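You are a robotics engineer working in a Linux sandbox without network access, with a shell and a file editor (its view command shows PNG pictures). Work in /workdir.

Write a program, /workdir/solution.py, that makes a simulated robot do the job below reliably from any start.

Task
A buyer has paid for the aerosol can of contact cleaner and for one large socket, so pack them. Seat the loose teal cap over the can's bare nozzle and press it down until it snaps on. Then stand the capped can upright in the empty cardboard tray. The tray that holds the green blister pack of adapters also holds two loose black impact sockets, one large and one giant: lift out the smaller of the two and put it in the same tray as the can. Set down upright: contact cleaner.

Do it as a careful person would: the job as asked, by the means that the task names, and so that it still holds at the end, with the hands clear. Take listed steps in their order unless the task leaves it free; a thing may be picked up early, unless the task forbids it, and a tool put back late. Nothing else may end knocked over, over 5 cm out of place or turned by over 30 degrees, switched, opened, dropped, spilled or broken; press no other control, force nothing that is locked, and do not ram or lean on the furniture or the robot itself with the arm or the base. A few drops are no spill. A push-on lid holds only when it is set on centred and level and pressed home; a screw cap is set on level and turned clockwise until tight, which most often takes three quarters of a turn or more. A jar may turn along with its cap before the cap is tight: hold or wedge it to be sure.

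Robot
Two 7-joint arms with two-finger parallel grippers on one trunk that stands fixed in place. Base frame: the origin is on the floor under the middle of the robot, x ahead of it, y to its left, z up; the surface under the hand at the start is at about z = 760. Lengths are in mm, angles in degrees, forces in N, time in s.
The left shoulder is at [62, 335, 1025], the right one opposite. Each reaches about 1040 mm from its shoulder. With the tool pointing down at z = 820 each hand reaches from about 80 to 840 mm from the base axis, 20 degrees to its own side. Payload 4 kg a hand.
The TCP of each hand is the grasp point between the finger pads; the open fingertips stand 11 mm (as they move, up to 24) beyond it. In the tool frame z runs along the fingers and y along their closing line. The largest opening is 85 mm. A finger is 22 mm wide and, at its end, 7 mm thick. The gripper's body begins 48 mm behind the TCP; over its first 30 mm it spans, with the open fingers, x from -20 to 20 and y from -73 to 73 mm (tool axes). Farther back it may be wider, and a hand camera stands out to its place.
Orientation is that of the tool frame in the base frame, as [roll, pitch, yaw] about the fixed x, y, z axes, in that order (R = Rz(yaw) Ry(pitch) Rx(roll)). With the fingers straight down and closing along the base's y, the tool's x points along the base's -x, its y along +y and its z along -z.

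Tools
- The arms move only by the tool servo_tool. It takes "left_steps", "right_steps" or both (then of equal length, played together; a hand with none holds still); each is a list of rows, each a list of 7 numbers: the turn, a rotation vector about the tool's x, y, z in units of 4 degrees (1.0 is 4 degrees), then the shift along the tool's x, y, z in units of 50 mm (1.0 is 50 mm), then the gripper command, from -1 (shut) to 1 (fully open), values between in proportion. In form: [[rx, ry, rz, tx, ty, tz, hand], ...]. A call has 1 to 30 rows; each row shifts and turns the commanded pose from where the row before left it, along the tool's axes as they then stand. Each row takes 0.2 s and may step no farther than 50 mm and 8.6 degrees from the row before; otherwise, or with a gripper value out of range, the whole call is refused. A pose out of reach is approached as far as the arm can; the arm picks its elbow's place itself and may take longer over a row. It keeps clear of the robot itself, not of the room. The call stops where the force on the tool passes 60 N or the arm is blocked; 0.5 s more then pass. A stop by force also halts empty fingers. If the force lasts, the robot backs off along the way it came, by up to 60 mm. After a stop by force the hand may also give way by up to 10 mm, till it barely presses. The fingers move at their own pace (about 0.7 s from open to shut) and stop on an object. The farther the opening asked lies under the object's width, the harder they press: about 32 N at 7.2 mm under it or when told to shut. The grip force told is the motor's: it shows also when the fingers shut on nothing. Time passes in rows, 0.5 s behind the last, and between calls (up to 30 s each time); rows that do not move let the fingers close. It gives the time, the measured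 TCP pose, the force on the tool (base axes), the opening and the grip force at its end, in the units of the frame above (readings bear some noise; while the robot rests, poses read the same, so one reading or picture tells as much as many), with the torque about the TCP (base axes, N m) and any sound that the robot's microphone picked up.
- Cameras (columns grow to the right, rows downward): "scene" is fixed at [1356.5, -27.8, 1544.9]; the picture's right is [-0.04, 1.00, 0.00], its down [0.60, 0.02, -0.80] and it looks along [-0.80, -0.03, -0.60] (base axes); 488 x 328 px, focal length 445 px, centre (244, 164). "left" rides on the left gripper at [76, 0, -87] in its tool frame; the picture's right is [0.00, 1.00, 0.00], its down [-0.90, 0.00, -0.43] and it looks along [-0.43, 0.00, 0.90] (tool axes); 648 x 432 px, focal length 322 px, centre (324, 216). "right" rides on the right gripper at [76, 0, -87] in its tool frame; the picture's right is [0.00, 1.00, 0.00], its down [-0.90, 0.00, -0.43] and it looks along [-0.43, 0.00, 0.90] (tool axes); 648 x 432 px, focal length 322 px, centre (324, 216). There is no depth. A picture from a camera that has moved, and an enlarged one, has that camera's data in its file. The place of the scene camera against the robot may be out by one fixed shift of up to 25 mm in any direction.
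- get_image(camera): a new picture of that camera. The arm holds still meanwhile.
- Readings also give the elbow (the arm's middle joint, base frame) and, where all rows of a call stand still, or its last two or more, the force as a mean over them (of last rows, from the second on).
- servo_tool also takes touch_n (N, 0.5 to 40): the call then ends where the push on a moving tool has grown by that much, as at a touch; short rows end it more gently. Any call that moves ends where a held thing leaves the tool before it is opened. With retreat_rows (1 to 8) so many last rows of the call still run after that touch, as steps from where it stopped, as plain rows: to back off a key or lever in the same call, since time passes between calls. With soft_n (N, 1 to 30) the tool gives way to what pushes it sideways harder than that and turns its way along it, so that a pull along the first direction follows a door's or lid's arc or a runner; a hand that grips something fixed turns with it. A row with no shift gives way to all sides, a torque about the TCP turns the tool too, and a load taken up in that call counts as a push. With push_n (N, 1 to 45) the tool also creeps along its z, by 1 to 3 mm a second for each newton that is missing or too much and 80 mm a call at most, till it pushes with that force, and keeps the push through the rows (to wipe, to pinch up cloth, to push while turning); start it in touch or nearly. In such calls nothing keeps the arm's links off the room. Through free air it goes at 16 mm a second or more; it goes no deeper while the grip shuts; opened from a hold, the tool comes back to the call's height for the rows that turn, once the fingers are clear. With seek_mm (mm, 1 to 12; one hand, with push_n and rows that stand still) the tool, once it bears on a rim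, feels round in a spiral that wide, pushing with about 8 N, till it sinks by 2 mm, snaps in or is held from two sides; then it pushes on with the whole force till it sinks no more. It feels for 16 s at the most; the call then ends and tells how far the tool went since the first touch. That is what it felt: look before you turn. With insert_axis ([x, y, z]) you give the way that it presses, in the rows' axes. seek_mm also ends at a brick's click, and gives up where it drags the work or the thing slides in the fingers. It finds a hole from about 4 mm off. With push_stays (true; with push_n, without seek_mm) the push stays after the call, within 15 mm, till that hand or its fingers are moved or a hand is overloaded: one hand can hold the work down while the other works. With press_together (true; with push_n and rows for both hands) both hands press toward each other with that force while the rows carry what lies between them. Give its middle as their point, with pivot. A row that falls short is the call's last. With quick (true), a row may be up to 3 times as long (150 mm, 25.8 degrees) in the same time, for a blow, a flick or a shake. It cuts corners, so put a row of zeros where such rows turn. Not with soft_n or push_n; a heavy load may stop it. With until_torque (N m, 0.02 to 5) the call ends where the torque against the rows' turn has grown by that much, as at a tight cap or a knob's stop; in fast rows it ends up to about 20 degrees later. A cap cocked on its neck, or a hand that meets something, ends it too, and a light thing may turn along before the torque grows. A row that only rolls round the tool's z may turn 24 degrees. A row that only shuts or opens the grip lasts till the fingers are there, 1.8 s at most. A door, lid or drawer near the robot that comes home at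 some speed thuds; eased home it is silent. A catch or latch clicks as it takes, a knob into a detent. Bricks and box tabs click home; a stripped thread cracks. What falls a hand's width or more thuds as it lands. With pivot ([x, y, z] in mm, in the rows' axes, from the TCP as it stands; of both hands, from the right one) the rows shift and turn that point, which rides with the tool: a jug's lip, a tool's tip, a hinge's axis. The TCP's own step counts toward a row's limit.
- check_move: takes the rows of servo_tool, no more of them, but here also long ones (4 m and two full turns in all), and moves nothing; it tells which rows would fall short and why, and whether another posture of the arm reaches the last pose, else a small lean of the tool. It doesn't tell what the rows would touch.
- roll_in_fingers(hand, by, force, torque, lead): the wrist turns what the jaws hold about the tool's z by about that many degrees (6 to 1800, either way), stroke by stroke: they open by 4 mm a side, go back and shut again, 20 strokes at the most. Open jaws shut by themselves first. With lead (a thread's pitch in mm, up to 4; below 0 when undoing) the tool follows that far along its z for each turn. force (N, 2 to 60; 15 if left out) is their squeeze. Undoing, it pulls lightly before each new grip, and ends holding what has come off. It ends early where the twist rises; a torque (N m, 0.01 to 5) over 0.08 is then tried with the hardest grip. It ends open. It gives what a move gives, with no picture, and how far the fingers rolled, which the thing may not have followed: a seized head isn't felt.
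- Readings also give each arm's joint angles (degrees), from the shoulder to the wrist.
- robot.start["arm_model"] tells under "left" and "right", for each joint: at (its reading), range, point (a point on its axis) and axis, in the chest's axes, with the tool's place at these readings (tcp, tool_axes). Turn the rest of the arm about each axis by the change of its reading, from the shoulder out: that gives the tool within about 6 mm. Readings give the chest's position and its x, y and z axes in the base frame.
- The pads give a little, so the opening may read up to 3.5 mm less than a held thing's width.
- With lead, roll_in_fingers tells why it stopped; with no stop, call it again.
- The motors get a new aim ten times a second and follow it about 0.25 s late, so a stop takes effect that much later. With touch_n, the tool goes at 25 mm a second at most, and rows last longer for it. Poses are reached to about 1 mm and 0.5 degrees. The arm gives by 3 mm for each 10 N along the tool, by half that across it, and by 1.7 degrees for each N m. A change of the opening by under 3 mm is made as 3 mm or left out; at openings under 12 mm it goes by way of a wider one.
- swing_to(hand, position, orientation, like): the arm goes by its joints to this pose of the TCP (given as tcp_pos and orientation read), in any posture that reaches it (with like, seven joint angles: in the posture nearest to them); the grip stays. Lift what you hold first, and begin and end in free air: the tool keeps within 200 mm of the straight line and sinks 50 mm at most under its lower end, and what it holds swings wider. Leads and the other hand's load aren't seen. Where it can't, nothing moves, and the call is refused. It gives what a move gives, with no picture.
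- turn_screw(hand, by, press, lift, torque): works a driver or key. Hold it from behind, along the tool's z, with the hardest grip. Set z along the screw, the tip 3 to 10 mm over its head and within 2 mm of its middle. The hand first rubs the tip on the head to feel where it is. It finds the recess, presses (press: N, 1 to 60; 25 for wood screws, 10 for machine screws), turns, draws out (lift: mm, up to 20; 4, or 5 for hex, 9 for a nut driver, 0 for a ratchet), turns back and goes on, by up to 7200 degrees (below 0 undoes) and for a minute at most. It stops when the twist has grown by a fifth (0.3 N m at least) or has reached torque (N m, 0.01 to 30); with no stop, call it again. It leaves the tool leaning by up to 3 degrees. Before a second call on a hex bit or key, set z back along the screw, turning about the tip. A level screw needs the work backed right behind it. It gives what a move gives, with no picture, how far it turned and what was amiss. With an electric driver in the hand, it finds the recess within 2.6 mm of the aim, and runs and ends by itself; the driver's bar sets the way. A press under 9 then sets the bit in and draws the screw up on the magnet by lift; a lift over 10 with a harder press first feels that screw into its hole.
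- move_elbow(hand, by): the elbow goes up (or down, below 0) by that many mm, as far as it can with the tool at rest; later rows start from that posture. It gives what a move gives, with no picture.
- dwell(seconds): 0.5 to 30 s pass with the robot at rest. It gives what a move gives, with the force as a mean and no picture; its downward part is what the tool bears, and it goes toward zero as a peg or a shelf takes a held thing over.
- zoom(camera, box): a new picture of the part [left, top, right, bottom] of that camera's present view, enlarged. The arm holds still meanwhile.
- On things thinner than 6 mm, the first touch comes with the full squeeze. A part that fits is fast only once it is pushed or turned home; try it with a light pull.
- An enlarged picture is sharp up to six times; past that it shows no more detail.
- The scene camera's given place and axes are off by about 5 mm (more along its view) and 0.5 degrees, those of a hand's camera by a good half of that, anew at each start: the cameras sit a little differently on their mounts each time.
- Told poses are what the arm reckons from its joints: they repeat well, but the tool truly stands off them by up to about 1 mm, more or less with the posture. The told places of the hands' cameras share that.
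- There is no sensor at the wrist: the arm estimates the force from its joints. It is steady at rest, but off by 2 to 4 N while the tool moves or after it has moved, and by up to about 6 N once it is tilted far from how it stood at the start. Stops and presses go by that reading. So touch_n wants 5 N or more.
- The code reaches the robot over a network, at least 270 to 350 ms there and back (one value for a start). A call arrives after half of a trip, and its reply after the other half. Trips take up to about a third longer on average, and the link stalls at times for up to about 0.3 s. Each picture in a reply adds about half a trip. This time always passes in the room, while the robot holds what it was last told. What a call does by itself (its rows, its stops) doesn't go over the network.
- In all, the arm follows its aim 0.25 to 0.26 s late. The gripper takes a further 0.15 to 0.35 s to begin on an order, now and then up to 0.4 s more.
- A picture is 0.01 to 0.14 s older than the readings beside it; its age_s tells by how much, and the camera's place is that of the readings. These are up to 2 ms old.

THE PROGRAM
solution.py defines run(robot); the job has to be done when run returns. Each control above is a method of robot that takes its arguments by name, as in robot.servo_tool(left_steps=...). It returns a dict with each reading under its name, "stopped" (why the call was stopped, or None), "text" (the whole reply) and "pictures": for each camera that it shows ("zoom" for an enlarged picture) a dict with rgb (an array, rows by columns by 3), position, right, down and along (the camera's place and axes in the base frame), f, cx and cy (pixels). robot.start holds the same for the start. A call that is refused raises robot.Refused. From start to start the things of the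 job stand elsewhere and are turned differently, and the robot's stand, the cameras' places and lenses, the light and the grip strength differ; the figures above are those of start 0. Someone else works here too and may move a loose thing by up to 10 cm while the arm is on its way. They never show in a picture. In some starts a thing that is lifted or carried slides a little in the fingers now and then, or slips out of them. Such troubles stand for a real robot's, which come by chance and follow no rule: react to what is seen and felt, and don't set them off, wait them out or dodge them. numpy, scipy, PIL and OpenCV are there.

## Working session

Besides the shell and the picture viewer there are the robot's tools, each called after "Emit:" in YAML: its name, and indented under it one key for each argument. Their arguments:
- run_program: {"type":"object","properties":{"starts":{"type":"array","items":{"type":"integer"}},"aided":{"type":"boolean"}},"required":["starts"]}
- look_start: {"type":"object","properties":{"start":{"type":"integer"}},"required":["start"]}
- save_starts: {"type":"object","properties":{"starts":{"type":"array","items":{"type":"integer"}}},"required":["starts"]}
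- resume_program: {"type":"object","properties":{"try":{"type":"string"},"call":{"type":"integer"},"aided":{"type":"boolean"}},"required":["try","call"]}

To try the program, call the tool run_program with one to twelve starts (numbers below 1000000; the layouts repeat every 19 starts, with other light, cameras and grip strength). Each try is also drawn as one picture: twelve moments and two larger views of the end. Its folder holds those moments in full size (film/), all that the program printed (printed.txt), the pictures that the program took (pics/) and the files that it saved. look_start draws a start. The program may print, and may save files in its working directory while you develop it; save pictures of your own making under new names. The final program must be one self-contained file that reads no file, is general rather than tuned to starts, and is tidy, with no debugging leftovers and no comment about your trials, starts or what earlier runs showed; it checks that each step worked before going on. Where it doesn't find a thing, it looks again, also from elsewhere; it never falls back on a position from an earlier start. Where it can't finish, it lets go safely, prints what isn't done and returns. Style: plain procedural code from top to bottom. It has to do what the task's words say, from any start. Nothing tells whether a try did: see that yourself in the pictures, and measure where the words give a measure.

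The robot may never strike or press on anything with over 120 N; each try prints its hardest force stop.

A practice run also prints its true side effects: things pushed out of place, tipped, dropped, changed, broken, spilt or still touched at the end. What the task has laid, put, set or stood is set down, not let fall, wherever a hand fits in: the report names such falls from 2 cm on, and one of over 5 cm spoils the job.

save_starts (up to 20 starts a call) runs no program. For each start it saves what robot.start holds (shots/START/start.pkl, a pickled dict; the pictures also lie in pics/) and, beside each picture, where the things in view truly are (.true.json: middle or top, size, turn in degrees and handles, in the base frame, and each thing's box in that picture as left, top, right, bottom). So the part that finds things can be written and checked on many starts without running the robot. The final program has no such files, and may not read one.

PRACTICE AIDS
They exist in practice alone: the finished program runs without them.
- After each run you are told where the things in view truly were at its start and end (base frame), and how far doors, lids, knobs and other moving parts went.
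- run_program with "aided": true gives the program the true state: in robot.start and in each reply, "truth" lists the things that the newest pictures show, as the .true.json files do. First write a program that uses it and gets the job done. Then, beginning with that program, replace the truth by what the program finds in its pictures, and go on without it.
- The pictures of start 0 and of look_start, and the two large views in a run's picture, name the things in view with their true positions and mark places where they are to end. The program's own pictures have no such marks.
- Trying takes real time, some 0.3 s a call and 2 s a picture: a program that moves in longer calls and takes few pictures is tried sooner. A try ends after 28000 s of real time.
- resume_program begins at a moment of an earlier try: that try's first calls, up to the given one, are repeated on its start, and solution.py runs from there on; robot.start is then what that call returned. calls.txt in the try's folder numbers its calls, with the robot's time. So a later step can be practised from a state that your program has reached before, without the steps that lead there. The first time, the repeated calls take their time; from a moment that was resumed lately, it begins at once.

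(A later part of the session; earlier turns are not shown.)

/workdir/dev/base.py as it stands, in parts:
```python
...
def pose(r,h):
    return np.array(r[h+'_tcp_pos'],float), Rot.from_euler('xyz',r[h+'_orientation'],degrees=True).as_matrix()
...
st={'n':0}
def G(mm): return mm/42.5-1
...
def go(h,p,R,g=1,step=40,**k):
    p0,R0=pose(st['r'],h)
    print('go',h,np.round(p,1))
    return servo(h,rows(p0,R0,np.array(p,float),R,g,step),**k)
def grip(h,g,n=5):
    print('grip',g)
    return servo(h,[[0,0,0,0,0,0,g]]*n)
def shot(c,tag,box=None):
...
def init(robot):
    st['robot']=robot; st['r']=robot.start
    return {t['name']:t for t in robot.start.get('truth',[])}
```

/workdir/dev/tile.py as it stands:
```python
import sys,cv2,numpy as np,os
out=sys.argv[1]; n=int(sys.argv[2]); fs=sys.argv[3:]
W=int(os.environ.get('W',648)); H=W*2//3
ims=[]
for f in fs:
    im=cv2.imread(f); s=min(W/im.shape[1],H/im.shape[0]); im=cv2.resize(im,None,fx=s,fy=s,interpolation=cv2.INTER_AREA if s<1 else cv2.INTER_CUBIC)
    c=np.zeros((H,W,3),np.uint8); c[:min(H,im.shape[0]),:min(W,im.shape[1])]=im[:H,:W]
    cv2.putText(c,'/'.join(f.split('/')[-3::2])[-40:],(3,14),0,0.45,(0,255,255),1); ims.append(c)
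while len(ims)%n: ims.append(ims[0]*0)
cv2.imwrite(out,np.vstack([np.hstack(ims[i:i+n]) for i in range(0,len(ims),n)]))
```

Emit:
run_program:
  starts: [0]
  aided: true

```text
start 0: the program ran to its end; ended at 44 s after 30 calls; force stops 0; side effects: none; picture: runs/003_start0/film.png
truly, at the start (base frame, mm): contact cleaner can middle [451.0, -196.0, 841.0], turned 96.0 degrees; sold tray top [800.0, -310.0, 764.0], turned -90.0 degrees; large impact socket middle [637.0, 275.0, 792.0], turned -52.0 degrees; impact socket middle [570.0, 55.0, 796.0], turned -4.0 degrees; sliding t-bar middle [604.0, 184.0, 838.0], turned 175.0 degrees; lid middle [510.0, -300.0, 783.0], turned -90.0 degrees; sliding head middle [617.0, 183.0, 838.0], slid to 0.0 (shut -171.0, open 197.0); impact socket middle [480.0, 36.0, 794.0], turned -34.0 degrees; socket middle [537.0, 130.0, 796.0], turned -86.0 degrees; impact socket middle [597.0, 116.0, 795.0], turned -17.0 degrees; socket middle [468.0, 111.0, 794.0], turned -21.0 degrees; drive adapter middle [687.0, 151.0, 827.0], turned -6.0 degrees; impact socket middle [663.0, 24.0, 794.0], turned -57.0 degrees; heavy socket tray middle [601.0, 68.0, 790.0], turned -90.0 degrees; impact socket middle [687.0, 86.0, 794.0], turned -26.0 degrees; impact socket middle [648.0, 136.0, 790.0], turned -59.0 degrees
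truly, at the end (base frame, mm): contact cleaner can middle [451.0, -196.0, 841.0], turned 96.0 degrees; sold tray top [800.0, -310.0, 764.0], turned -90.0 degrees; large impact socket middle [637.0, 275.0, 792.0], turned -52.0 degrees; lid middle [451.0, -196.0, 914.0], turned -86.0 degrees; impact socket middle [480.0, 36.0, 794.0], turned -34.0 degrees; socket middle [468.0, 111.0, 794.0], turned -21.0 degrees; impact socket middle [570.0, 55.0, 796.0], turned -4.0 degrees; socket middle [537.0, 130.0, 796.0], turned -86.0 degrees; impact socket middle [597.0, 116.0, 795.0], turned -17.0 degrees; heavy socket tray middle [601.0, 68.0, 790.0], turned -90.0 degrees; sliding t-bar middle [604.0, 184.0, 838.0], turned 175.0 degrees; sliding head middle [617.0, 183.0, 838.0], slid to 0.0 (shut -171.0, open 197.0); impact socket middle [663.0, 24.0, 794.0], turned -57.0 degrees; impact socket middle [648.0, 136.0, 790.0], turned -59.0 degrees; impact socket middle [687.0, 86.0, 794.0], turned -26.0 degrees; drive adapter middle [687.0, 151.0, 827.0], turned -6.0 degrees
truly, parts that move: sliding head slides from -171 (shut) to 197 (open) mm: 0 at the start, 0 to 0 on the way, 0 at the end
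.0]
     truth contact cleaner can [451.0, -196.0, 841.0] 0 [760.0, 921.0]
     truth large impact socket [637.0, 275.0, 792.0] 0 [764.0, 820.0]
     truth lid [452.0, -195.0, 969.0] 0 [946.0, 992.0]
     truth contact cleaner can [451.0, -196.0, 841.0] 0 [760.0, 921.0]
     truth large impact socket [637.0, 275.0, 792.0] 0 [764.0, 820.0]
go right [ 451. -196.  945.]
   t 27.8 [450.7, -196.2, 944.8] [179.9, -0.7, 149.6] F [0.7, 0.5, -1.2] gap 64.8 6.4 None []
     truth lid [450.0, -196.0, 934.0] 1 [911.0, 957.0]
     truth contact cleaner can [451.0, -196.0, 841.0] 0 [760.0, 921.0]
     truth large impact socket [637.0, 275.0, 792.0] 0 [764.0, 820.0]
go right [ 451. -196.  900.]
   t 31.0 [450.7, -196.2, 924.4] [179.6, -0.2, 150.1] F [1.4, 0.2, 0.8] gap 65.2 10.4 stopped in row 9 (right hand): the force on the tool changed by as much as was asked; the commanded pose now lies on the row's line, as far along as the tool got ["stopped in row 9 (right hand): the force on the tool changed by as much as was asked; the commanded pose now lies on the row's line, as far along as the tool got"]
     truth lid [451.0, -196.0, 914.0] 0 [891.0, 937.0]
     truth contact cleaner can [451.0, -196.0, 841.0] 0 [760.0, 921.0]
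     truth large impact socket [637.0, 275.0, 792.0] 0 [764.0, 820.0]
   t 34.5 [451.5, -195.8, 907.8] [179.7, -0.1, 150.0] F [-0.4, -0.5, 7.9] gap 64.8 9.4 None []
     truth lid [451.0, -196.0, 914.0] 0 [891.0, 937.0]
     truth contact cleaner can [451.0, -196.0, 841.0] 0 [760.0, 922.0]
     truth large impact socket [637.0, 275.0, 792.0] 0 [764.0, 820.0]
   t 38.0 [451.5, -195.6, 906.5] [-179.2, 0.6, 150.0] F [-2.5, -3.4, 35.6] gap 65.2 17.1 None []
     truth lid [451.0, -196.0, 914.0] 1 [891.0, 937.0]
     truth contact cleaner can [451.0, -196.0, 841.0] 0 [760.0, 921.0]
     truth large impact socket [637.0, 275.0, 792.0] 0 [764.0, 820.0]
grip 1
   t 41.7 [451.6, -195.7, 907.3] [-179.3, 0.7, 149.9] F [0.1, 0.0, -0.7] gap 85.2 0.0 None []
go right [ 451. -196. 1000.]
   t 43.1 [450.5, -198.2, 984.0] [179.3, -0.6, 150.1] F [0.4, -1.0, -0.5] gap 85.2 0.1 None []
     truth lid [451.0, -196.0, 914.0] 0 [891.0, 937.0]
     truth contact cleaner can [451.0, -196.0, 841.0] 0 [760.0, 921.0]
     truth large impact socket [637.0, 275.0, 792.0] 0 [764.0, 820.0]
     truth lid [451.0, -196.0, 914.0] 0 [891.0, 937.0]
     truth contact cleaner can [451.0, -196.0, 841.0] 0 [760.0, 921.0]
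     truth large impact socket [637.0, 275.0, 792.0] 0 [764.0, 820.0]
```

```bash
cd /workdir; cat runs/003_start0/printed.txt | cut -c1-260; ls runs/003_start0 runs/003_start0/pics; python3 dev/tile.py dev/t.png 3 $(ls runs/003_start0/pics/*.png | grep -v /000_)
```

```text
go left [ 713.  275. 1000.]
   t 2.3 [712.4, 274.2, 1000.0] [-179.8, -0.2, 179.9] F [1.2, -2.3, -1.6] gap 85.2 0.0 None []
     truth contact cleaner can [451.0, -196.0, 841.0] 0 [760.0, 921.0]
     truth large impact socket [637.0, 275.0, 792.0] 0 [764.0, 820.0]
{'name': 'contact cleaner can', 'centre': [451.0, -196.0, 841.0], 'size': [66.0, 66.0, 162.0], 'yaw': 96.0, 'tilt': 0, 'foot_top_z': [760.0, 921.0]}
{'name': 'sold tray', 'top': [800.0, -310.0, 764.0], 'size': [180.0, 278.0], 'yaw': -90.0}
{'name': 'large impact socket', 'centre': [637.0, 275.0, 792.0], 'size': [60.0, 60.0, 56.0], 'yaw': -52.0, 'tilt': 0, 'foot_top_z': [764.0, 820.0]}
{'name': 'flat screwdriver', 'centre': [834.0, 414.0, 842.0], 'size': [159.0, 22.0, 19.0], 'yaw': 79.0, 'tilt': 134, 'foot_top_z': [823.0, 860.0]}
{'name': 'sliding head', 'centre': [617.0, 183.0, 838.0], 'moves': 'slides', 'axis': [-0.99, 0.1, -0.04], 'now': 0.0, 'shut_open': [-171.0, 197.0]}
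{'name': 'drive adapter', 'centre': [726.0, 163.0, 810.0], 'size': [33.0, 35.0, 48.0], 'yaw': -77.0, 'tilt': 9, 'foot_top_z': [783.0, 837.0]}
{'name': 'sliding t-bar', 'centre': [604.0, 184.0, 838.0], 'size': [428.0, 18.0, 18.0], 'yaw': 175.0, 'tilt': 6, 'foot_top_z': [818.0, 857.0]}
{'name': 'impact socket tray', 'centre': [619.0, 348.0, 804.0], 'size': [247.0, 330.0, 88.0], 'yaw': -90.0, 'tilt': 0, 'foot_top_z': [760.0, 848.0]}
{'name': 'adapter set pack', 'centre': [623.0, 408.0, 846.0], 'size': [177.0, 308.0, 47.0], 'yaw': -103.0, 'tilt': 47, 'foot_top_z': [764.0, 928.0]}
{'name': 'giant impact socket', 'centre': [561.0, 314.0, 806.0], 'size': [104.0, 104.0, 84.0], 'yaw': -122.0, 'tilt': 0, 'foot_top_z': [764.0, 848.0]}
{'name': 'extension bar', 'centre': [644.0, 172.0, 774.0], 'size': [191.0, 22.0, 22.0], 'yaw': 178.0, 'tilt': 179, 'foot_top_z': [761.0, 786.0]}
{'name': 'impact socket', 'centre': [648.0, 136.0, 790.0], 'size': [47.0, 47.0, 52.0], 'yaw': -59.0, 'tilt': 0, 'foot_top_z': [764.0, 816.0]}
go left [637. 275. 900.]
   t 4.8 [637.8, 276.5, 899.8] [180.0, 0.0, 180.0] F [0.1, 0.3, -0.1] gap 85.2 0.0 None []
     truth contact cleaner can [451.0, -196.0, 841.0] 0 [760.0, 921.0]
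     truth large impact socket [637.0, 275.0, 792.0] 0 [764.0, 820.0]
go left [ 577.  335. 1000.]
   t 7.8 [576.8, 333.9, 1000.0] [179.8, 10.0, 179.9] F [-0.8, -1.4, -1.3] gap 85.2 0.0 None []
     truth lid [510.0, -300.0, 783.0] 0 [760.0, 805.0]
     truth contact cleaner can [451.0, -196.0, 841.0] 0 [760.0, 921.0]
     truth large impact socket [637.0, 275.0, 792.0] 0 [764.0, 820.0]
go left [ 450  100 1050]
   t 11.4 [450.7, 100.0, 1049.5] [179.7, 30.1, 135.0] F [0.1, -0.4, -2.3] gap 85.2 0.1 None []
go left [491. -16. 930.]
   t 14.6 [477.8, 19.6, 967.2] [-175.0, 50.9, 101.0] F [0.2, 2.4, -1.6] gap 85.2 0.1 None []
     truth lid [510.0, -300.0, 783.0] 0 [760.0, 805.0]
     truth contact cleaner can [451.0, -196.0, 841.0] 0 [760.0, 921.0]
     truth large impact socket [637.0, 275.0, 792.0] 0 [764.0, 820.0]
go right [ 510. -300. 1000.]
   t 16.6 [509.8, -299.7, 999.3] [-179.9, -0.3, 180.0] F [1.0, 0.1, 0.7] gap 85.2 0.1 None []
go right [ 510. -300.  793.]
   t 18.8 [510.7, -299.2, 793.3] [-179.9, 0.0, 150.1] F [0.2, -0.3, 0.4] gap 85.2 0.0 None []
grip 0.45882352941176463
   t 21.1 [510.8, -299.5, 793.8] [-180.0, 0.1, 150.1] F [0.3, -0.5, 1.0] gap 63.6 3.9 None []
     truth lid [510.0, -299.0, 783.0] 0 [760.0, 806.0]
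     truth contact cleaner can [451.0, -196.0, 841.0] 0 [760.0, 921.0]
     truth large impact socket [637.0, 275.0, 792.0] 0 [764.0, 820.0]
go right [ 510. -300.  980.]
   t 23.5 [509.4, -301.3, 979.6] [179.9, 0.2, 150.1] F [1.8, 0.4, -0.5] gap 63.6 4.2 None []
     truth lid [510.0, -300.0, 969.0] 0 [946.0, 992.0]
     truth contact cleaner can [451.0, -196.0, 841.0] 0 [760.0, 921.0]
     truth large impact socket [637.0, 275.0, 792.0] 0 [764.0, 820.0]
go right [ 451. -196.  980.]
   t 25.7 [451.4, -195.0, 980.4] [-179.9, 0.3, 150.1] F [0.9, 0.4, -0.4] gap 63.6 3.7 None []
     truth lid [452.0, -195.0, 969.0] 0 [947.0, 992.0]
     truth contact cleaner can [451.0, -196.0, 841.0] 0 [760.0, 921.0]
     truth large impact socket [637.0, 275.0, 792.0] 0 [764.0, 820.0]
     truth lid [452.0, -195.0, 969.0] 0 [946.0, 992.0]
     truth contact cleaner can [451.0, -196.0, 841.0] 0 [760.0, 921.0]
     truth large impact socket [637.0, 275.0, 792.0] 0 [764.0, 820.0]
go right [ 451. -196.  945.]
   t 27.8 [450.7, -196.2, 944.8] [179.9, -0.7, 149.6] F [0.7, 0.5, -1.2] gap 64.8 6.4 None []
     truth lid [450.0, -196.0, 934.0] 1 [911.0, 957.0]
     truth contact cleaner can [451.0, -196.0, 841.0] 0 [760.0, 921.0]
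     truth large impact socket [637.0, 275.0, 792.0] 0 [764.0, 820.0]
go right [ 451. -196.  900.]
   t 31.0 [450.7, -196.2, 924.4] [179.6, -0.2, 150.1] F [1.4, 0.2, 0.8] gap 65.2 10.4 stopped in row 9 (right hand): the force on the tool changed by as much as was asked; the commanded pose now lies on the row's line, as far along as the tool got ["stopped in
     truth lid [451.0, -196.0, 914.0] 0 [891.0, 937.0]
     truth contact cleaner can [451.0, -196.0, 841.0] 0 [760.0, 921.0]
     truth large impact socket [637.0, 275.0, 792.0] 0 [764.0, 820.0]
   t 34.5 [451.5, -195.8, 907.8] [179.7, -0.1, 150.0] F [-0.4, -0.5, 7.9] gap 64.8 9.4 None []
     truth lid [451.0, -196.0, 914.0] 0 [891.0, 937.0]
     truth contact cleaner can [451.0, -196.0, 841.0] 0 [760.0, 922.0]
     truth large impact socket [637.0, 275.0, 792.0] 0 [764.0, 820.0]
   t 38.0 [451.5, -195.6, 906.5] [-179.2, 0.6, 150.0] F [-2.5, -3.4, 35.6] gap 65.2 17.1 None []
     truth lid [451.0, -196.0, 914.0] 1 [891.0, 937.0]
     truth contact cleaner can [451.0, -196.0, 841.0] 0 [760.0, 921.0]
     truth large impact socket [637.0, 275.0, 792.0] 0 [764.0, 820.0]
grip 1
   t 41.7 [451.6, -195.7, 907.3] [-179.3, 0.7, 149.9] F [0.1, 0.0, -0.7] gap 85.2 0.0 None []
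go right [ 451. -196. 1000.]
   t 43.1 [450.5, -198.2, 984.0] [179.3, -0.6, 150.1] F [0.4, -1.0, -0.5] gap 85.2 0.1 None []
     truth lid [451.0, -196.0, 914.0] 0 [891.0, 937.0]
     truth contact cleaner can [451.0, -196.0, 841.0] 0 [760.0, 921.0]
     truth large impact socket [637.0, 275.0, 792.0] 0 [764.0, 820.0]
     truth lid [451.0, -196.0, 914.0] 0 [891.0, 937.0]
     truth contact cleaner can [451.0, -196.0, 841.0] 0 [760.0, 921.0]
     truth large impact socket [637.0, 275.0, 792.0] 0 [764.0, 820.0]
runs/003_start0:
calls.txt
film
film.png
pics
printed.txt
s01_sock.pkl
s02_sock.pkl
s03_sock.pkl
s04_side.pkl
s05_held.pkl
s06_held.pkl
s07_held.pkl
s08_side.pkl
s09_side.pkl
s10_side.pkl
s11_side.pkl
s12_side.pkl
s13_side.pkl
s14_capped.pkl
solution.py

runs/003_start0/pics:
000_left.json
000_left.png
000_right.json
000_right.png
000_scene.json
000_scene.png
002_left.json
002_left.png
004_left.json
004_left.png
007_left.json
007_left.png
011_left.json
011_left.png
016_right.json
016_right.png
019_right.json
019_right.png
021_right.json
021_right.png
022_left.json
022_left.png
024_left.json
024_left.png
027_left.json
027_left.png
029_left.json
029_left.png
032_left.json
032_left.png
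036_left.json
036_left.png
037_right.json
037_right.png
```

View /workdir/dev/t.png

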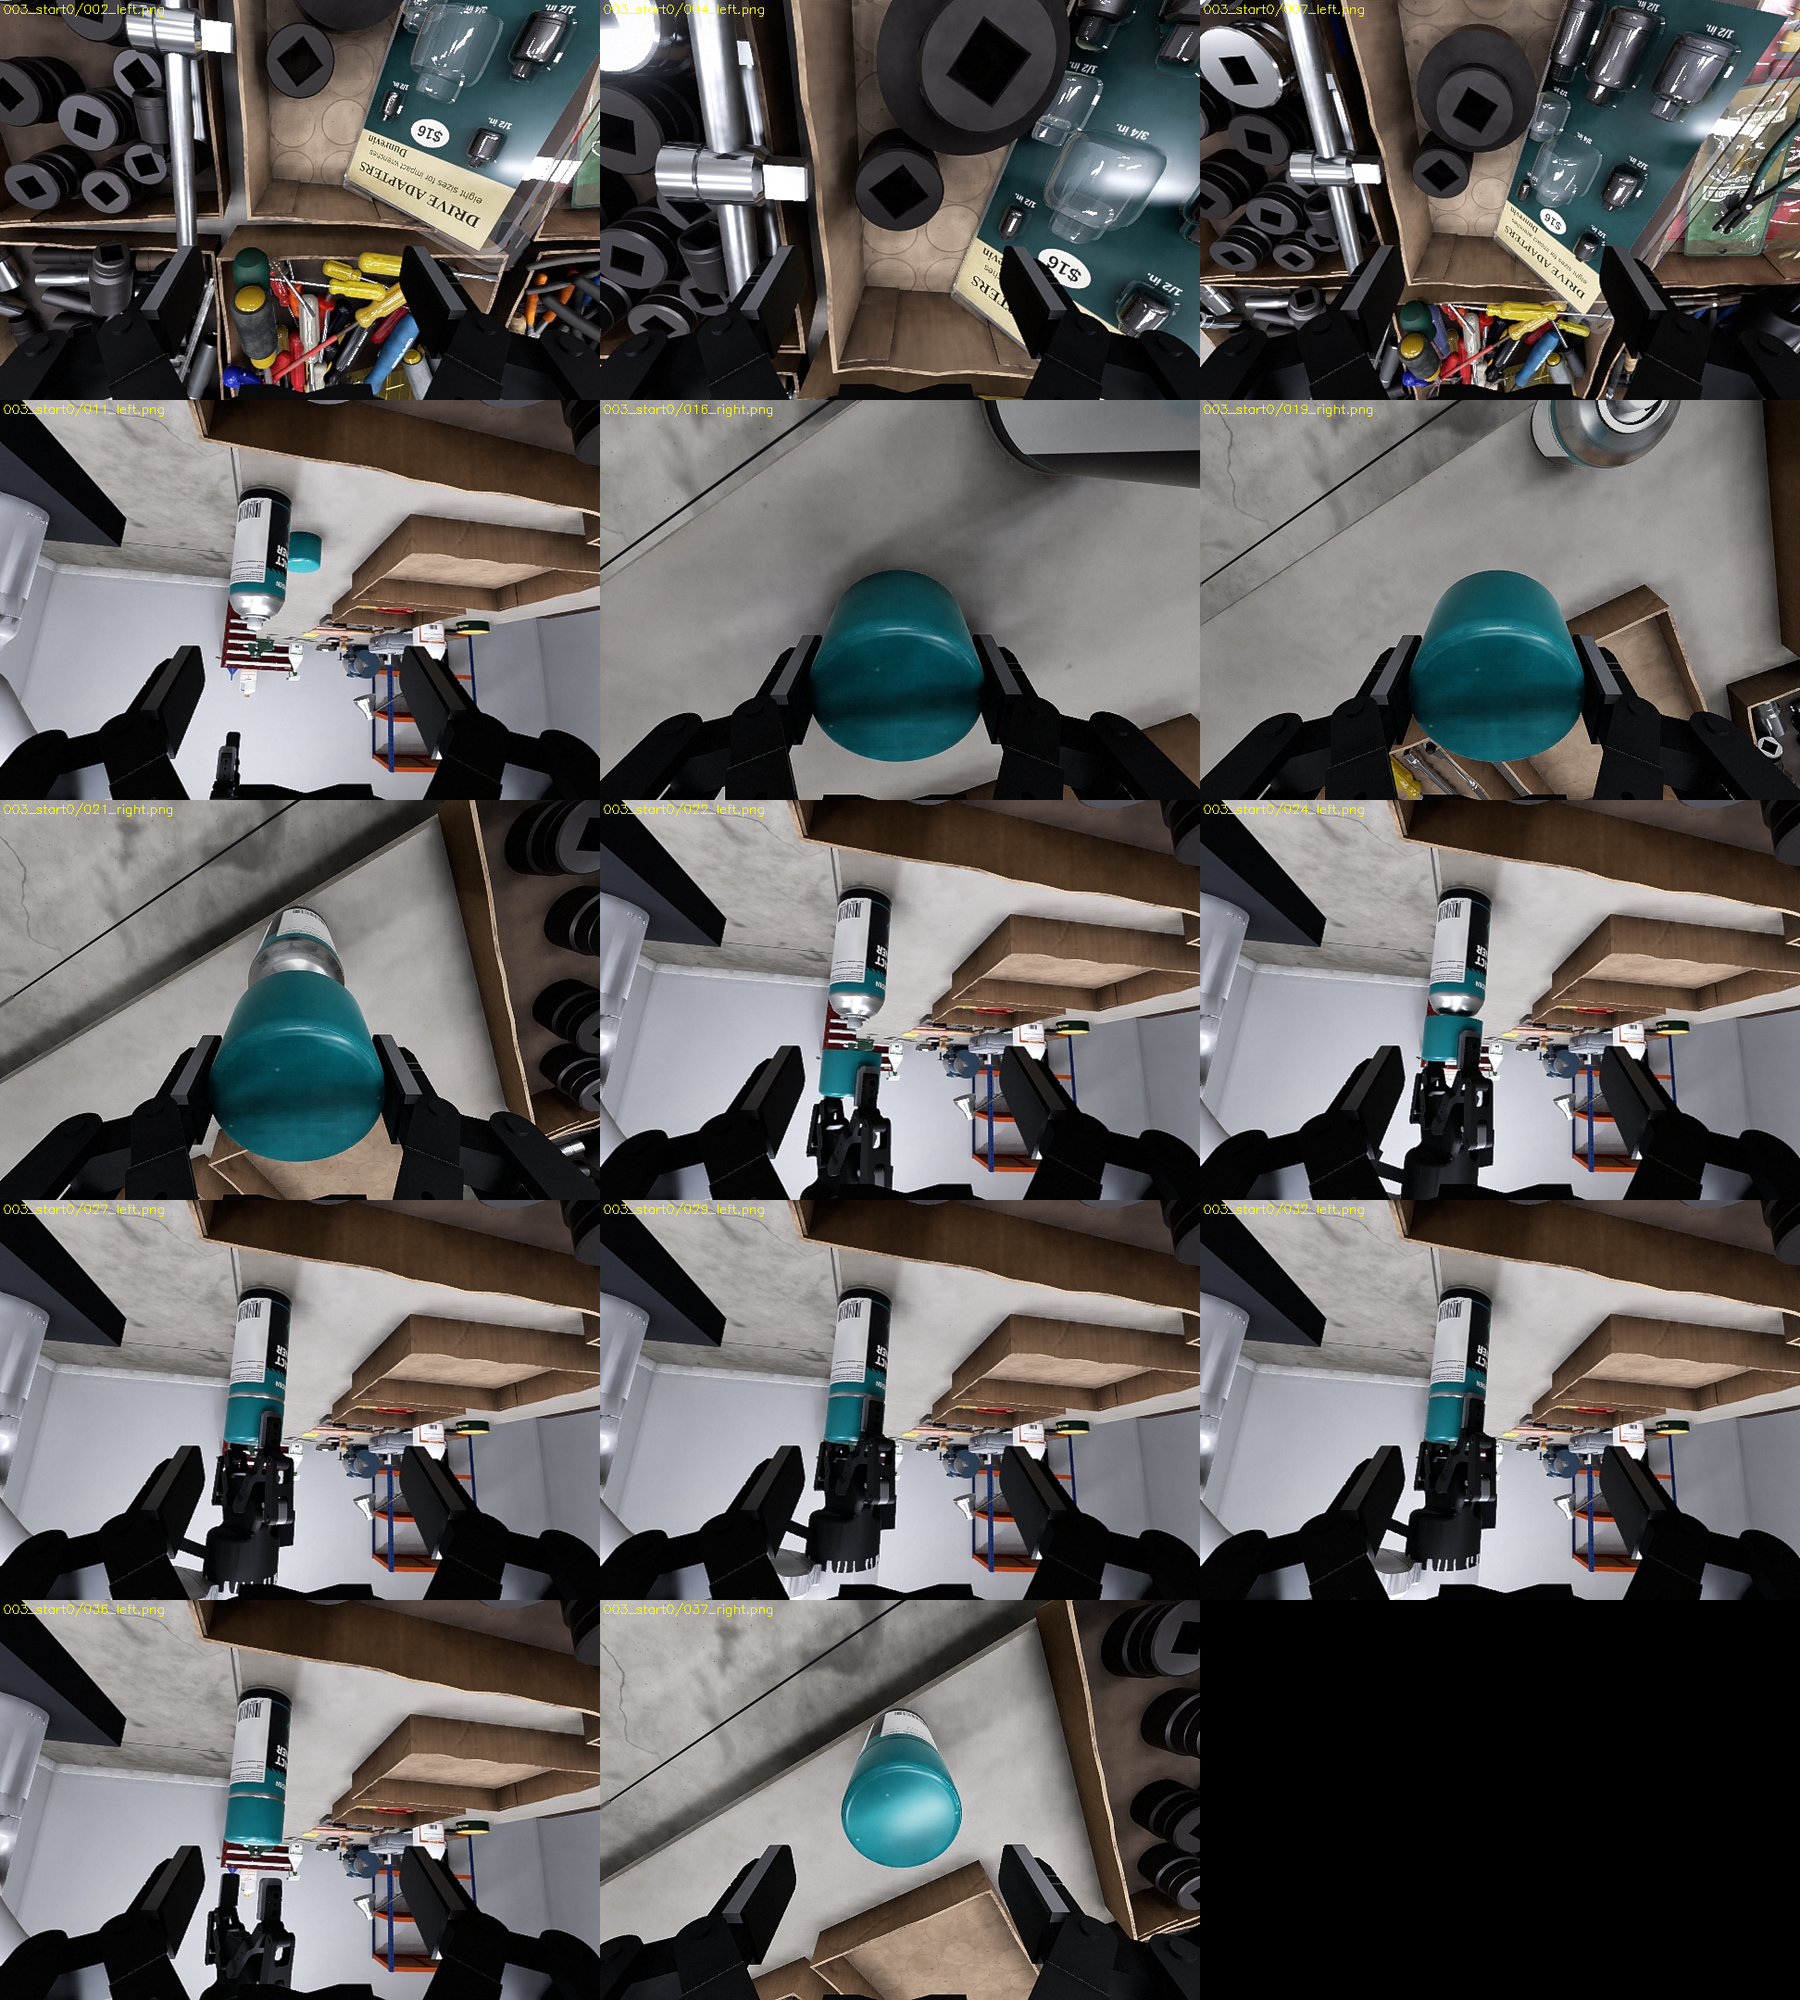

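```bash
cd /workdir; cat runs/003_start0/calls.txt | tr '\n' ';'; cat dev/base.py > solution.py; cat >> solution.py <<'E'
def run(robot):
    T=init(robot)
    print(robot.start['text'])
    st['r']=robot.dwell(seconds=0.5)
    p,R=pose(st['r'],'right')
    g=G(58)
    grip('right',g)
    go('right',p+[0,0,-30],R,g,step=2,touch_n=5); print(st['r']['text']); shot('right','a')
    p,R=pose(st['r'],'right')
    go('right',p+[0,0,10],R,g,step=2); shot('right','a')
    for f in [8,12,16,20,25,30,38]:
        p,R=pose(st['r'],'right')
        go('right',p+[0,0,-30],R,g,step=2,touch_n=f); print(set(st['r'].keys())-set(robot.start.keys()))
        grip('right',g,3)
        shot('right','a')
        p,R=pose(st['r'],'right')
        go('right',[p[0],p[1],935],R,g,step=2);grip('right',g,3); T=shot('right','a')
        if T['contact cleaner can']['centre'][2]>843: break
E
```

```text
1 2.3 s servo_tool;2 2.8 s get_image;3 4.8 s servo_tool;4 5.2 s get_image;5 7.8 s servo_tool;6 8.2 s get_image;7 11.4 s servo_tool;8 14.6 s servo_tool;9 15.0 s get_image;10 16.6 s servo_tool;11 18.8 s servo_tool;12 21.1 s servo_tool;13 21.4 s get_image;14 23.5 s servo_tool;15 23.8 s get_image;16 25.7 s servo_tool;17 26.0 s get_image;18 26.6 s get_image;19 27.8 s servo_tool;20 28.2 s get_image;21 31.0 s servo_tool;22 31.4 s get_image;23 34.5 s servo_tool;24 34.9 s get_image;25 38.0 s servo_tool;26 38.3 s get_image;27 41.7 s servo_tool;28 43.1 s servo_tool;29 43.5 s get_image;30 44.1 s get_image;
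```

Emit:
resume_program:
  try: "003_start0"
  call: 20
  aided: true

```text
start 0: the program ran to its end; ended at 65 s after 24 calls; force stops 0; side effects: lubricant can/cap is still touched; picture: runs/004_start0/film.png
truly, at the start (base frame, mm): contact cleaner can middle [451.0, -196.0, 841.0], turned 96.0 degrees; sold tray top [800.0, -310.0, 764.0], turned -90.0 degrees; large impact socket middle [637.0, 275.0, 792.0], turned -52.0 degrees; impact socket middle [570.0, 55.0, 796.0], turned -4.0 degrees; sliding t-bar middle [604.0, 184.0, 838.0], turned 175.0 degrees; lid middle [510.0, -300.0, 783.0], turned -90.0 degrees; sliding head middle [617.0, 183.0, 838.0], slid to 0.0 (shut -171.0, open 197.0); impact socket middle [480.0, 36.0, 794.0], turned -34.0 degrees; socket middle [537.0, 130.0, 796.0], turned -86.0 degrees; impact socket middle [597.0, 116.0, 795.0], turned -17.0 degrees; socket middle [468.0, 111.0, 794.0], turned -21.0 degrees; drive adapter middle [687.0, 151.0, 827.0], turned -6.0 degrees; impact socket middle [663.0, 24.0, 794.0], turned -57.0 degrees; heavy socket tray middle [601.0, 68.0, 790.0], turned -90.0 degrees; impact socket middle [687.0, 86.0, 794.0], turned -26.0 degrees; impact socket middle [648.0, 136.0, 790.0], turned -59.0 degrees
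truly, at the end (base frame, mm): contact cleaner can middle [450.0, -195.0, 852.0], turned 96.0 degrees; sold tray top [800.0, -310.0, 764.0], turned -90.0 degrees; large impact socket middle [637.0, 275.0, 792.0], turned -52.0 degrees; lid middle [450.0, -196.0, 924.0], turned -89.0 degrees; impact socket middle [480.0, 36.0, 794.0], turned -34.0 degrees; socket middle [468.0, 111.0, 794.0], turned -21.0 degrees; impact socket middle [570.0, 55.0, 796.0], turned -4.0 degrees; socket middle [537.0, 130.0, 796.0], turned -86.0 degrees; impact socket middle [597.0, 116.0, 795.0], turned -17.0 degrees; heavy socket tray middle [601.0, 68.0, 790.0], turned -90.0 degrees; sliding t-bar middle [604.0, 184.0, 838.0], turned 175.0 degrees; sliding head middle [617.0, 183.0, 838.0], slid to 0.0 (shut -171.0, open 197.0); impact socket middle [663.0, 24.0, 794.0], turned -57.0 degrees; impact socket middle [648.0, 136.0, 790.0], turned -59.0 degrees; impact socket middle [687.0, 86.0, 794.0], turned -26.0 degrees; drive adapter middle [687.0, 151.0, 827.0], turned -6.0 degrees
truly, parts that move: sliding head slides from -171 (shut) to 197 (open) mm: 0 at the start, 0 to 0 on the way, 0 at the end
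gap 65.2 30.2 stopped in row 9 (right hand): the force on the tool changed by as much as was asked; the commanded pose now lies on the row's line, as far along as the tool got ["stopped in row 9 (right hand): the force on the tool changed by as much as was asked; the commanded pose now lies on the row's line, as far along as the tool got"]
{'stopped in row 9 (right hand)', "right joints allow a turn about the tool's z of"}
grip 0.3647058823529412
   t 51.2 [451.3, -196.1, 924.7] [180.0, -0.1, 149.5] F [0.9, 0.6, 1.7] gap 65.2 29.8 None []
     truth lid [451.0, -196.0, 914.0] 0 [891.0, 937.0]
     truth contact cleaner can [451.0, -196.0, 841.0] 0 [760.0, 921.0]
     truth large impact socket [637.0, 275.0, 792.0] 0 [764.0, 820.0]
go right [ 451.3 -196.1  935. ]
   t 53.8 [450.4, -196.2, 934.6] [180.0, -0.1, 149.5] F [0.8, -0.3, 0.4] gap 65.2 30.1 None []
grip 0.3647058823529412
   t 55.3 [450.4, -196.2, 934.4] [180.0, -0.2, 149.5] F [0.8, -0.3, 0.5] gap 65.2 29.8 None []
     truth lid [450.0, -196.0, 924.0] 0 [901.0, 947.0]
     truth contact cleaner can [451.0, -196.0, 841.0] 0 [760.0, 921.0]
     truth large impact socket [637.0, 275.0, 792.0] 0 [764.0, 820.0]
go right [ 450.4 -196.2  904.4]
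   t 58.8 [451.0, -196.4, 923.6] [-179.9, 0.0, 149.5] F [0.7, -0.6, 1.3] gap 65.2 31.0 stopped in row 10 (right hand): the force on the tool changed by as much as was asked; the commanded pose now lies on the row's line, as far along as the tool got ['heard: snap', "stopped in row 10 (right hand): the force on the tool changed by as much as was asked; the commanded pose now lies on the row's line, as far along as the tool got"]
{'heard', 'stopped in row 10 (right hand)', "right joints allow a turn about the tool's z of"}
grip 0.3647058823529412
   t 60.4 [451.0, -196.6, 923.7] [180.0, -0.1, 149.9] F [0.3, -1.1, -0.3] gap 65.2 30.0 None []
     truth lid [451.0, -197.0, 913.0] 0 [890.0, 936.0]
     truth contact cleaner can [451.0, -196.0, 841.0] 0 [760.0, 922.0]
     truth large impact socket [637.0, 275.0, 792.0] 0 [764.0, 820.0]
go right [ 451.  -196.6  935. ]
   t 63.0 [450.4, -196.3, 934.3] [179.5, -0.5, 149.8] F [1.6, 0.3, -3.6] gap 65.2 30.1 None []
grip 0.3647058823529412
   t 64.6 [450.3, -196.3, 934.4] [179.5, -0.5, 149.8] F [1.6, 0.3, -3.6] gap 65.2 30.5 None []
     truth lid [450.0, -196.0, 924.0] 1 [900.0, 947.0]
     truth contact cleaner can [450.0, -195.0, 852.0] 1 [770.0, 933.0]
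     truth large impact socket [637.0, 275.0, 792.0] 0 [764.0, 820.0]
```

```bash
cd /workdir; cat runs/004_start0/printed.txt | cut -c1-170 | grep -v "large impact"
```

```text
taken
grip 0.3647058823529412
   t 32.0 [450.8, -196.4, 944.8] [179.9, -0.6, 149.6] F [0.5, 0.3, -0.8] gap 65.2 30.1 None []
go right [ 450.8 -196.4  914.9]
   t 35.3 [451.0, -196.3, 925.1] [179.9, -0.6, 149.6] F [0.4, -0.6, 0.0] gap 65.2 30.4 stopped in row 12 (right hand): the force on the tool changed by as much as was ask
clock: 35.3
left_tcp_pos: [478.1, 19.9, 967.4]
left_orientation: [-175.0, 50.9, 101.1]
left_wrist_force: [-0.5, 1.7, -1.3]
left_moment: [-0.52, 0.16, 0.25]
left_finger_gap: 85.2
left_grasp_force: 0.0
left_joint angles: [-17.8, 103.8, -135.0, 109.6, 90.2, 85.5, 175.4]
left_elbow: [445.0, 471.1, 928.9]
right_tcp_pos: [451.0, -196.3, 925.1]
right_orientation: [179.9, -0.6, 149.6]
right_wrist_force: [0.4, -0.6, 0.0]
right_moment: [0.07, 0.31, 0.09]
right_finger_gap: 65.2
right_grasp_force: 30.4
right_joint angles: [149.8, -43.7, 102.5, 104.7, 44.9, 70.7, 88.6]
right_elbow: [314.0, -462.9, 1333.1]
right joints allow a turn about the tool's z of: [290.0, -110.0]
chest position: [-0.0, -0.0, 1024.9]
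chest axes: [[1.0, 0.0, 0.0], [0.0, 1.0, 0.0], [0.0, 0.0, 1.0]]
stopped in row 12 (right hand): the force on the tool changed by as much as was asked; the commanded pose now lies on the row's line, as far along as the tool got
     truth lid [451.0, -196.0, 914.0] 1 [891.0, 938.0]
     truth contact cleaner can [451.0, -196.0, 841.0] 0 [760.0, 921.0]
go right [ 451.  -196.3  935.1]
   t 37.8 [450.9, -196.3, 934.6] [179.9, -0.6, 149.6] F [0.3, 0.7, -0.9] gap 65.2 30.2 None []
     truth lid [451.0, -196.0, 924.0] 1 [901.0, 947.0]
     truth contact cleaner can [451.0, -196.0, 841.0] 0 [760.0, 921.0]
go right [ 450.9 -196.3  904.6]
   t 40.9 [451.1, -196.1, 924.7] [-180.0, -0.3, 149.5] F [0.2, 0.4, 1.0] gap 65.2 30.4 stopped in row 9 (right hand): the force on the tool changed by as much as was aske
{'stopped in row 9 (right hand)', "right joints allow a turn about the tool's z of"}
grip 0.3647058823529412
   t 42.3 [451.1, -196.0, 924.7] [179.9, -0.3, 149.5] F [0.4, 0.4, 0.7] gap 65.2 30.5 None []
     truth lid [451.0, -196.0, 914.0] 0 [891.0, 937.0]
     truth contact cleaner can [451.0, -196.0, 841.0] 0 [760.0, 921.0]
go right [ 451.1 -196.   935. ]
   t 45.0 [450.7, -196.0, 934.6] [179.9, -0.4, 149.6] F [1.1, 0.6, -0.1] gap 65.2 30.6 None []
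grip 0.3647058823529412
   t 46.4 [450.7, -196.0, 934.4] [179.9, -0.4, 149.6] F [1.1, 0.6, -0.1] gap 65.2 29.6 None []
     truth lid [450.0, -196.0, 924.0] 0 [900.0, 947.0]
     truth contact cleaner can [451.0, -196.0, 841.0] 0 [760.0, 921.0]
go right [ 450.7 -196.   904.4]
   t 49.7 [451.3, -196.3, 924.7] [180.0, -0.1, 149.5] F [0.8, 0.6, 2.1] gap 65.2 30.2 stopped in row 9 (right hand): the force on the tool changed by as much as was asked
{'stopped in row 9 (right hand)', "right joints allow a turn about the tool's z of"}
grip 0.3647058823529412
   t 51.2 [451.3, -196.1, 924.7] [180.0, -0.1, 149.5] F [0.9, 0.6, 1.7] gap 65.2 29.8 None []
     truth lid [451.0, -196.0, 914.0] 0 [891.0, 937.0]
     truth contact cleaner can [451.0, -196.0, 841.0] 0 [760.0, 921.0]
go right [ 451.3 -196.1  935. ]
   t 53.8 [450.4, -196.2, 934.6] [180.0, -0.1, 149.5] F [0.8, -0.3, 0.4] gap 65.2 30.1 None []
grip 0.3647058823529412
   t 55.3 [450.4, -196.2, 934.4] [180.0, -0.2, 149.5] F [0.8, -0.3, 0.5] gap 65.2 29.8 None []
     truth lid [450.0, -196.0, 924.0] 0 [901.0, 947.0]
     truth contact cleaner can [451.0, -196.0, 841.0] 0 [760.0, 921.0]
go right [ 450.4 -196.2  904.4]
   t 58.8 [451.0, -196.4, 923.6] [-179.9, 0.0, 149.5] F [0.7, -0.6, 1.3] gap 65.2 31.0 stopped in row 10 (right hand): the force on the tool changed by as much as was ask
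{'heard', 'stopped in row 10 (right hand)', "right joints allow a turn about the tool's z of"}
grip 0.3647058823529412
   t 60.4 [451.0, -196.6, 923.7] [180.0, -0.1, 149.9] F [0.3, -1.1, -0.3] gap 65.2 30.0 None []
     truth lid [451.0, -197.0, 913.0] 0 [890.0, 936.0]
     truth contact cleaner can [451.0, -196.0, 841.0] 0 [760.0, 922.0]
go right [ 451.  -196.6  935. ]
   t 63.0 [450.4, -196.3, 934.3] [179.5, -0.5, 149.8] F [1.6, 0.3, -3.6] gap 65.2 30.1 None []
grip 0.3647058823529412
   t 64.6 [450.3, -196.3, 934.4] [179.5, -0.5, 149.8] F [1.6, 0.3, -3.6] gap 65.2 30.5 None []
     truth lid [450.0, -196.0, 924.0] 1 [900.0, 947.0]
     truth contact cleaner can [450.0, -195.0, 852.0] 1 [770.0, 933.0]
```

```bash
cd /workdir; cat > dev/aided.py <<'E'
import numpy as np, pickle
from scipy.spatial.transform import Rotation as Rot
SH={'left':np.array([62.,335,1025]),'right':np.array([62.,-330,1025])}
st={'n':0,'g':{'left':85,'right':85}}
def pose(h):
    r=st['r']
    return np.array(r[h+'_tcp_pos'],float), Rot.from_euler('xyz',r[h+'_orientation'],degrees=True).as_matrix()
def ori(yaw=0,tilt=0):
    # yaw: direction of the camera from the tcp; tilt: fingers lean that way
    return Rot.from_euler('z',yaw,degrees=True).as_matrix()@Rot.from_euler('y',-tilt,degrees=True).as_matrix()@np.diag([1.,-1,-1])
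def heading(h,p): return np.degrees(np.arctan2(p[1]-SH[h][1],p[0]-SH[h][0]))
def rows(p0,R0,p1,R1,g,step=40,turn=8):
    rv=Rot.from_matrix(R0.T@R1).as_rotvec()
    n=int(max(1,np.ceil(np.linalg.norm(p1-p0)/step),np.ceil(np.degrees(np.linalg.norm(rv))/turn)))
    out=[];R=R0
    for k in range(n):
        out.append([*(np.degrees(rv)/n/4),*(R.T@(p1-p0)/n/50),g])
        R=R@Rot.from_rotvec(rv/n).as_matrix()
    return [[float(v) for v in r] for r in out]
def G(mm): return float(np.clip(mm/42.5-1,-1,1))
def servo(h,rs,**k):
    robot=st['robot']
    for i in range(0,len(rs),30):
        r=st['r']=robot.servo_tool(**{h+'_steps':rs[i:i+30]},**k)
        if r['stopped']: break
    print('   t',r['clock'],r[h+'_tcp_pos'],'F',r[h+'_wrist_force'],'gap',r[h+'_finger_gap'],r[h+'_grasp_force'],'J',np.round(r[h+'_joint angles']).astype(int),'el',int(r[h+'_elbow'][2]),(r['stopped'] or '')[:110],r.get('heard',''))
    return r
def go(h,p,R=None,step=40,**k):
    p0,R0=pose(h); p=np.array(p,float)
    if R is None: R=R0
    print('go',h,np.round(p,1),end='')
    return servo(h,rows(p0,R0,p,R,G(st['g'][h]),step),**k)
def grip(h,mm,n=1):
    print('grip',h,mm,end=''); st['g'][h]=mm
    return servo(h,[[0,0,0,0,0,0,G(mm)]]*n)
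K={'lid':'lid','contact cleaner can':'can','large impact socket':'sock','sold tray':'tray','giant impact socket':'giant','heavy socket tray':'heavy'}
T={}
def upd(truth):
    for t in truth:
        n=K.get(t['name'])
        if n:
            c=np.array(t.get('centre',t.get('top')))
            if n in T and np.linalg.norm(c-T[n]['c'])>2.5: print('      MOVED',n,T[n]['c'],'->',c,'tilt',t.get('tilt'),'yaw',t['yaw'])
            T[n]=dict(t,c=c)
def shot(c,tag):
    r=st['robot'].get_image(camera=c)
    st['n']+=1
    upd(r.get('truth',[]))
    pickle.dump(dict(pic=r['pictures'][c],truth=r.get('truth'),T=T,cam=c,r={k:v for k,v in st['r'].items() if k not in('pictures',)}),open('s%02d_%s.pkl'%(st['n'],tag),'wb'))
def swing(h,p,R,like):
    r=st['r']=st['robot'].swing_to(hand=h,position=[float(v) for v in p],orientation=[float(v) for v in Rot.from_matrix(R).as_euler('xyz',degrees=True)],like=like)
    print('swing',h,r['clock'],r[h+'_tcp_pos'],r[h+'_joint angles'],r[h+'_elbow'],r['stopped'])
def xy(n,z): return np.array([*T[n]['c'][:2],z])
def hover(h,n,z,R,tag,off=(0,0,0)):
    for k in range(4):
        p=xy(n,z); go(h,p+off,R); shot(h,tag)
        if np.linalg.norm(xy(n,z)-p)<4: return
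def held(h): return st['r'][h+'_finger_gap']>st['g'][h]+1.5 and st['r'][h+'_grasp_force']>3
def run(robot):
    st['robot']=robot; st['r']=robot.start; upd(robot.start['truth'])
    swing('left',[520,290,1100],ori(0,25),[5,10,0,80,0,65,0])
    swing('right',[500,-280,1100],ori(0,25),[-5,10,0,80,0,65,0])
    shot('left','surveyL'); shot('right','surveyR')
    go('right',[720,-300,1100],ori(0,25)); shot('right','surveyT')
    h='right'
    for attempt in range(3):
        d=T['lid']['c']-T['can']['c']; hd=heading(h,T['lid']['c'])
        yaw=hd+np.clip((np.degrees(np.arctan2(d[1],d[0]))-hd+180)%360-180,-130,130)
        if np.linalg.norm(d[:2])>170: yaw=hd
        R=ori(yaw)
        hover(h,'lid',980,R,'cap_hi'); hover(h,'lid',850,R,'cap_lo')
        go(h,xy('lid',797),R,step=25); grip(h,60)
        go(h,xy('lid',815),R,step=20); shot(h,'cap_held')
        if not held(h): grip(h,85); go(h,xy('lid',980),R); continue
        go(h,xy('lid',985),R); 
        R=ori(heading(h,T['can']['c']))
        hover(h,'can',985,R,'can_off',-45*R[:,0]); hover(h,'can',975,R,'can_over')
        if not held(h): grip(h,85); shot(h,'lost'); shot('scene','lost'); continue
        off=pose(h)[0]-T['lid']['c']; off[2]=0; print('off',off)
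        go(h,xy('can',942)+off,R,step=20); grip(h,56)
        r=go(h,xy('can',915)+off,R,step=2,touch_n=28)
        grip(h,85); go(h,xy('can',1000),R); shot(h,'capped')
        if 'snap' in r.get('heard',''): break
    tray=T['tray']['c']
    for attempt in range(3):
        R=ori(heading(h,T['can']['c']),25)
        hover(h,'can',990,R,'capped_tilt')
        go(h,xy('can',906),R,step=25); grip(h,50)
        go(h,xy('can',925),R,step=20); shot(h,'can_held')
        go(h,xy('can',985),R)
        if not held(h): grip(h,85); shot(h,'lost'); shot('scene','lost'); continue
        R=ori(heading(h,tray),25)
        hover(h,'tray',985,R,'can_tray',(10,0,0))
        if not held(h): grip(h,85); shot(h,'lost'); shot('scene','lost'); continue
        go(h,xy('tray',930)+[10,0,0],R); go(h,xy('tray',890)+[10,0,0],R,step=3,touch_n=6)
        grip(h,85); go(h,pose(h)[0]+[0,0,90],R); shot(h,'can_set'); break
    go(h,[450,-480,1050],ori(-15,10))
    h='left'
    relay=np.array([T['heavy']['c'][0]-110,T['heavy']['c'][1]-215,0])
    for attempt in range(3):
        R=ori(-60)
        hover(h,'sock',1000,ori(0,15),'sock_hi'); 
        grip(h,74); hover(h,'sock',880,R,'sock_lo')
        go(h,xy('sock',808),R,step=20,touch_n=10); grip(h,40)
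        go(h,xy('sock',830),R,step=20); shot(h,'sock_held')
        go(h,xy('sock',950),R)
        if not held(h): grip(h,85); shot(h,'lost'); shot('scene','lost'); continue
        R=ori(-45)
        go(h,relay+[0,0,950],R); shot(h,'sock_relay')
        if not held(h): grip(h,85); shot(h,'lost'); shot('scene','lost'); return
        go(h,relay+[0,0,825],R); go(h,relay+[0,0,785],R,step=3,touch_n=6)
        grip(h,85); go(h,relay+[0,0,900],R); shot(h,'sock_put'); go(h,relay+[0,0,1000],R); break
    go(h,[450,200,1080],ori(-15,10))
    h='right'
    for attempt in range(3):
        R=ori(heading(h,T['sock']['c']),20)
        hover(h,'sock',1000,R,'sock2_hi');hover(h,'sock',870,R,'sock2_lo')
        go(h,xy('sock',797),R,step=20); grip(h,40)
        go(h,xy('sock',815),R,step=20); shot(h,'sock2_held')
        go(h,xy('sock',880),R)
        if not held(h): grip(h,85); shot(h,'lost'); shot('scene','lost'); continue
        R=ori(heading(h,tray),20)
        hover(h,'tray',880,R,'sock_tray',(-85,0,0))
        if not held(h): grip(h,85); shot(h,'lost'); shot('scene','lost'); continue
        go(h,xy('tray',820)+[-85,0,0],R); go(h,xy('tray',780)+[-85,0,0],R,step=3,touch_n=6)
        grip(h,85); go(h,pose(h)[0]+[-30,0,90],R); go(h,pose(h)[0]+[0,0,170],R); shot(h,'end'); break
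E
cp dev/aided.py solution.py
```

```text
(no output)
```

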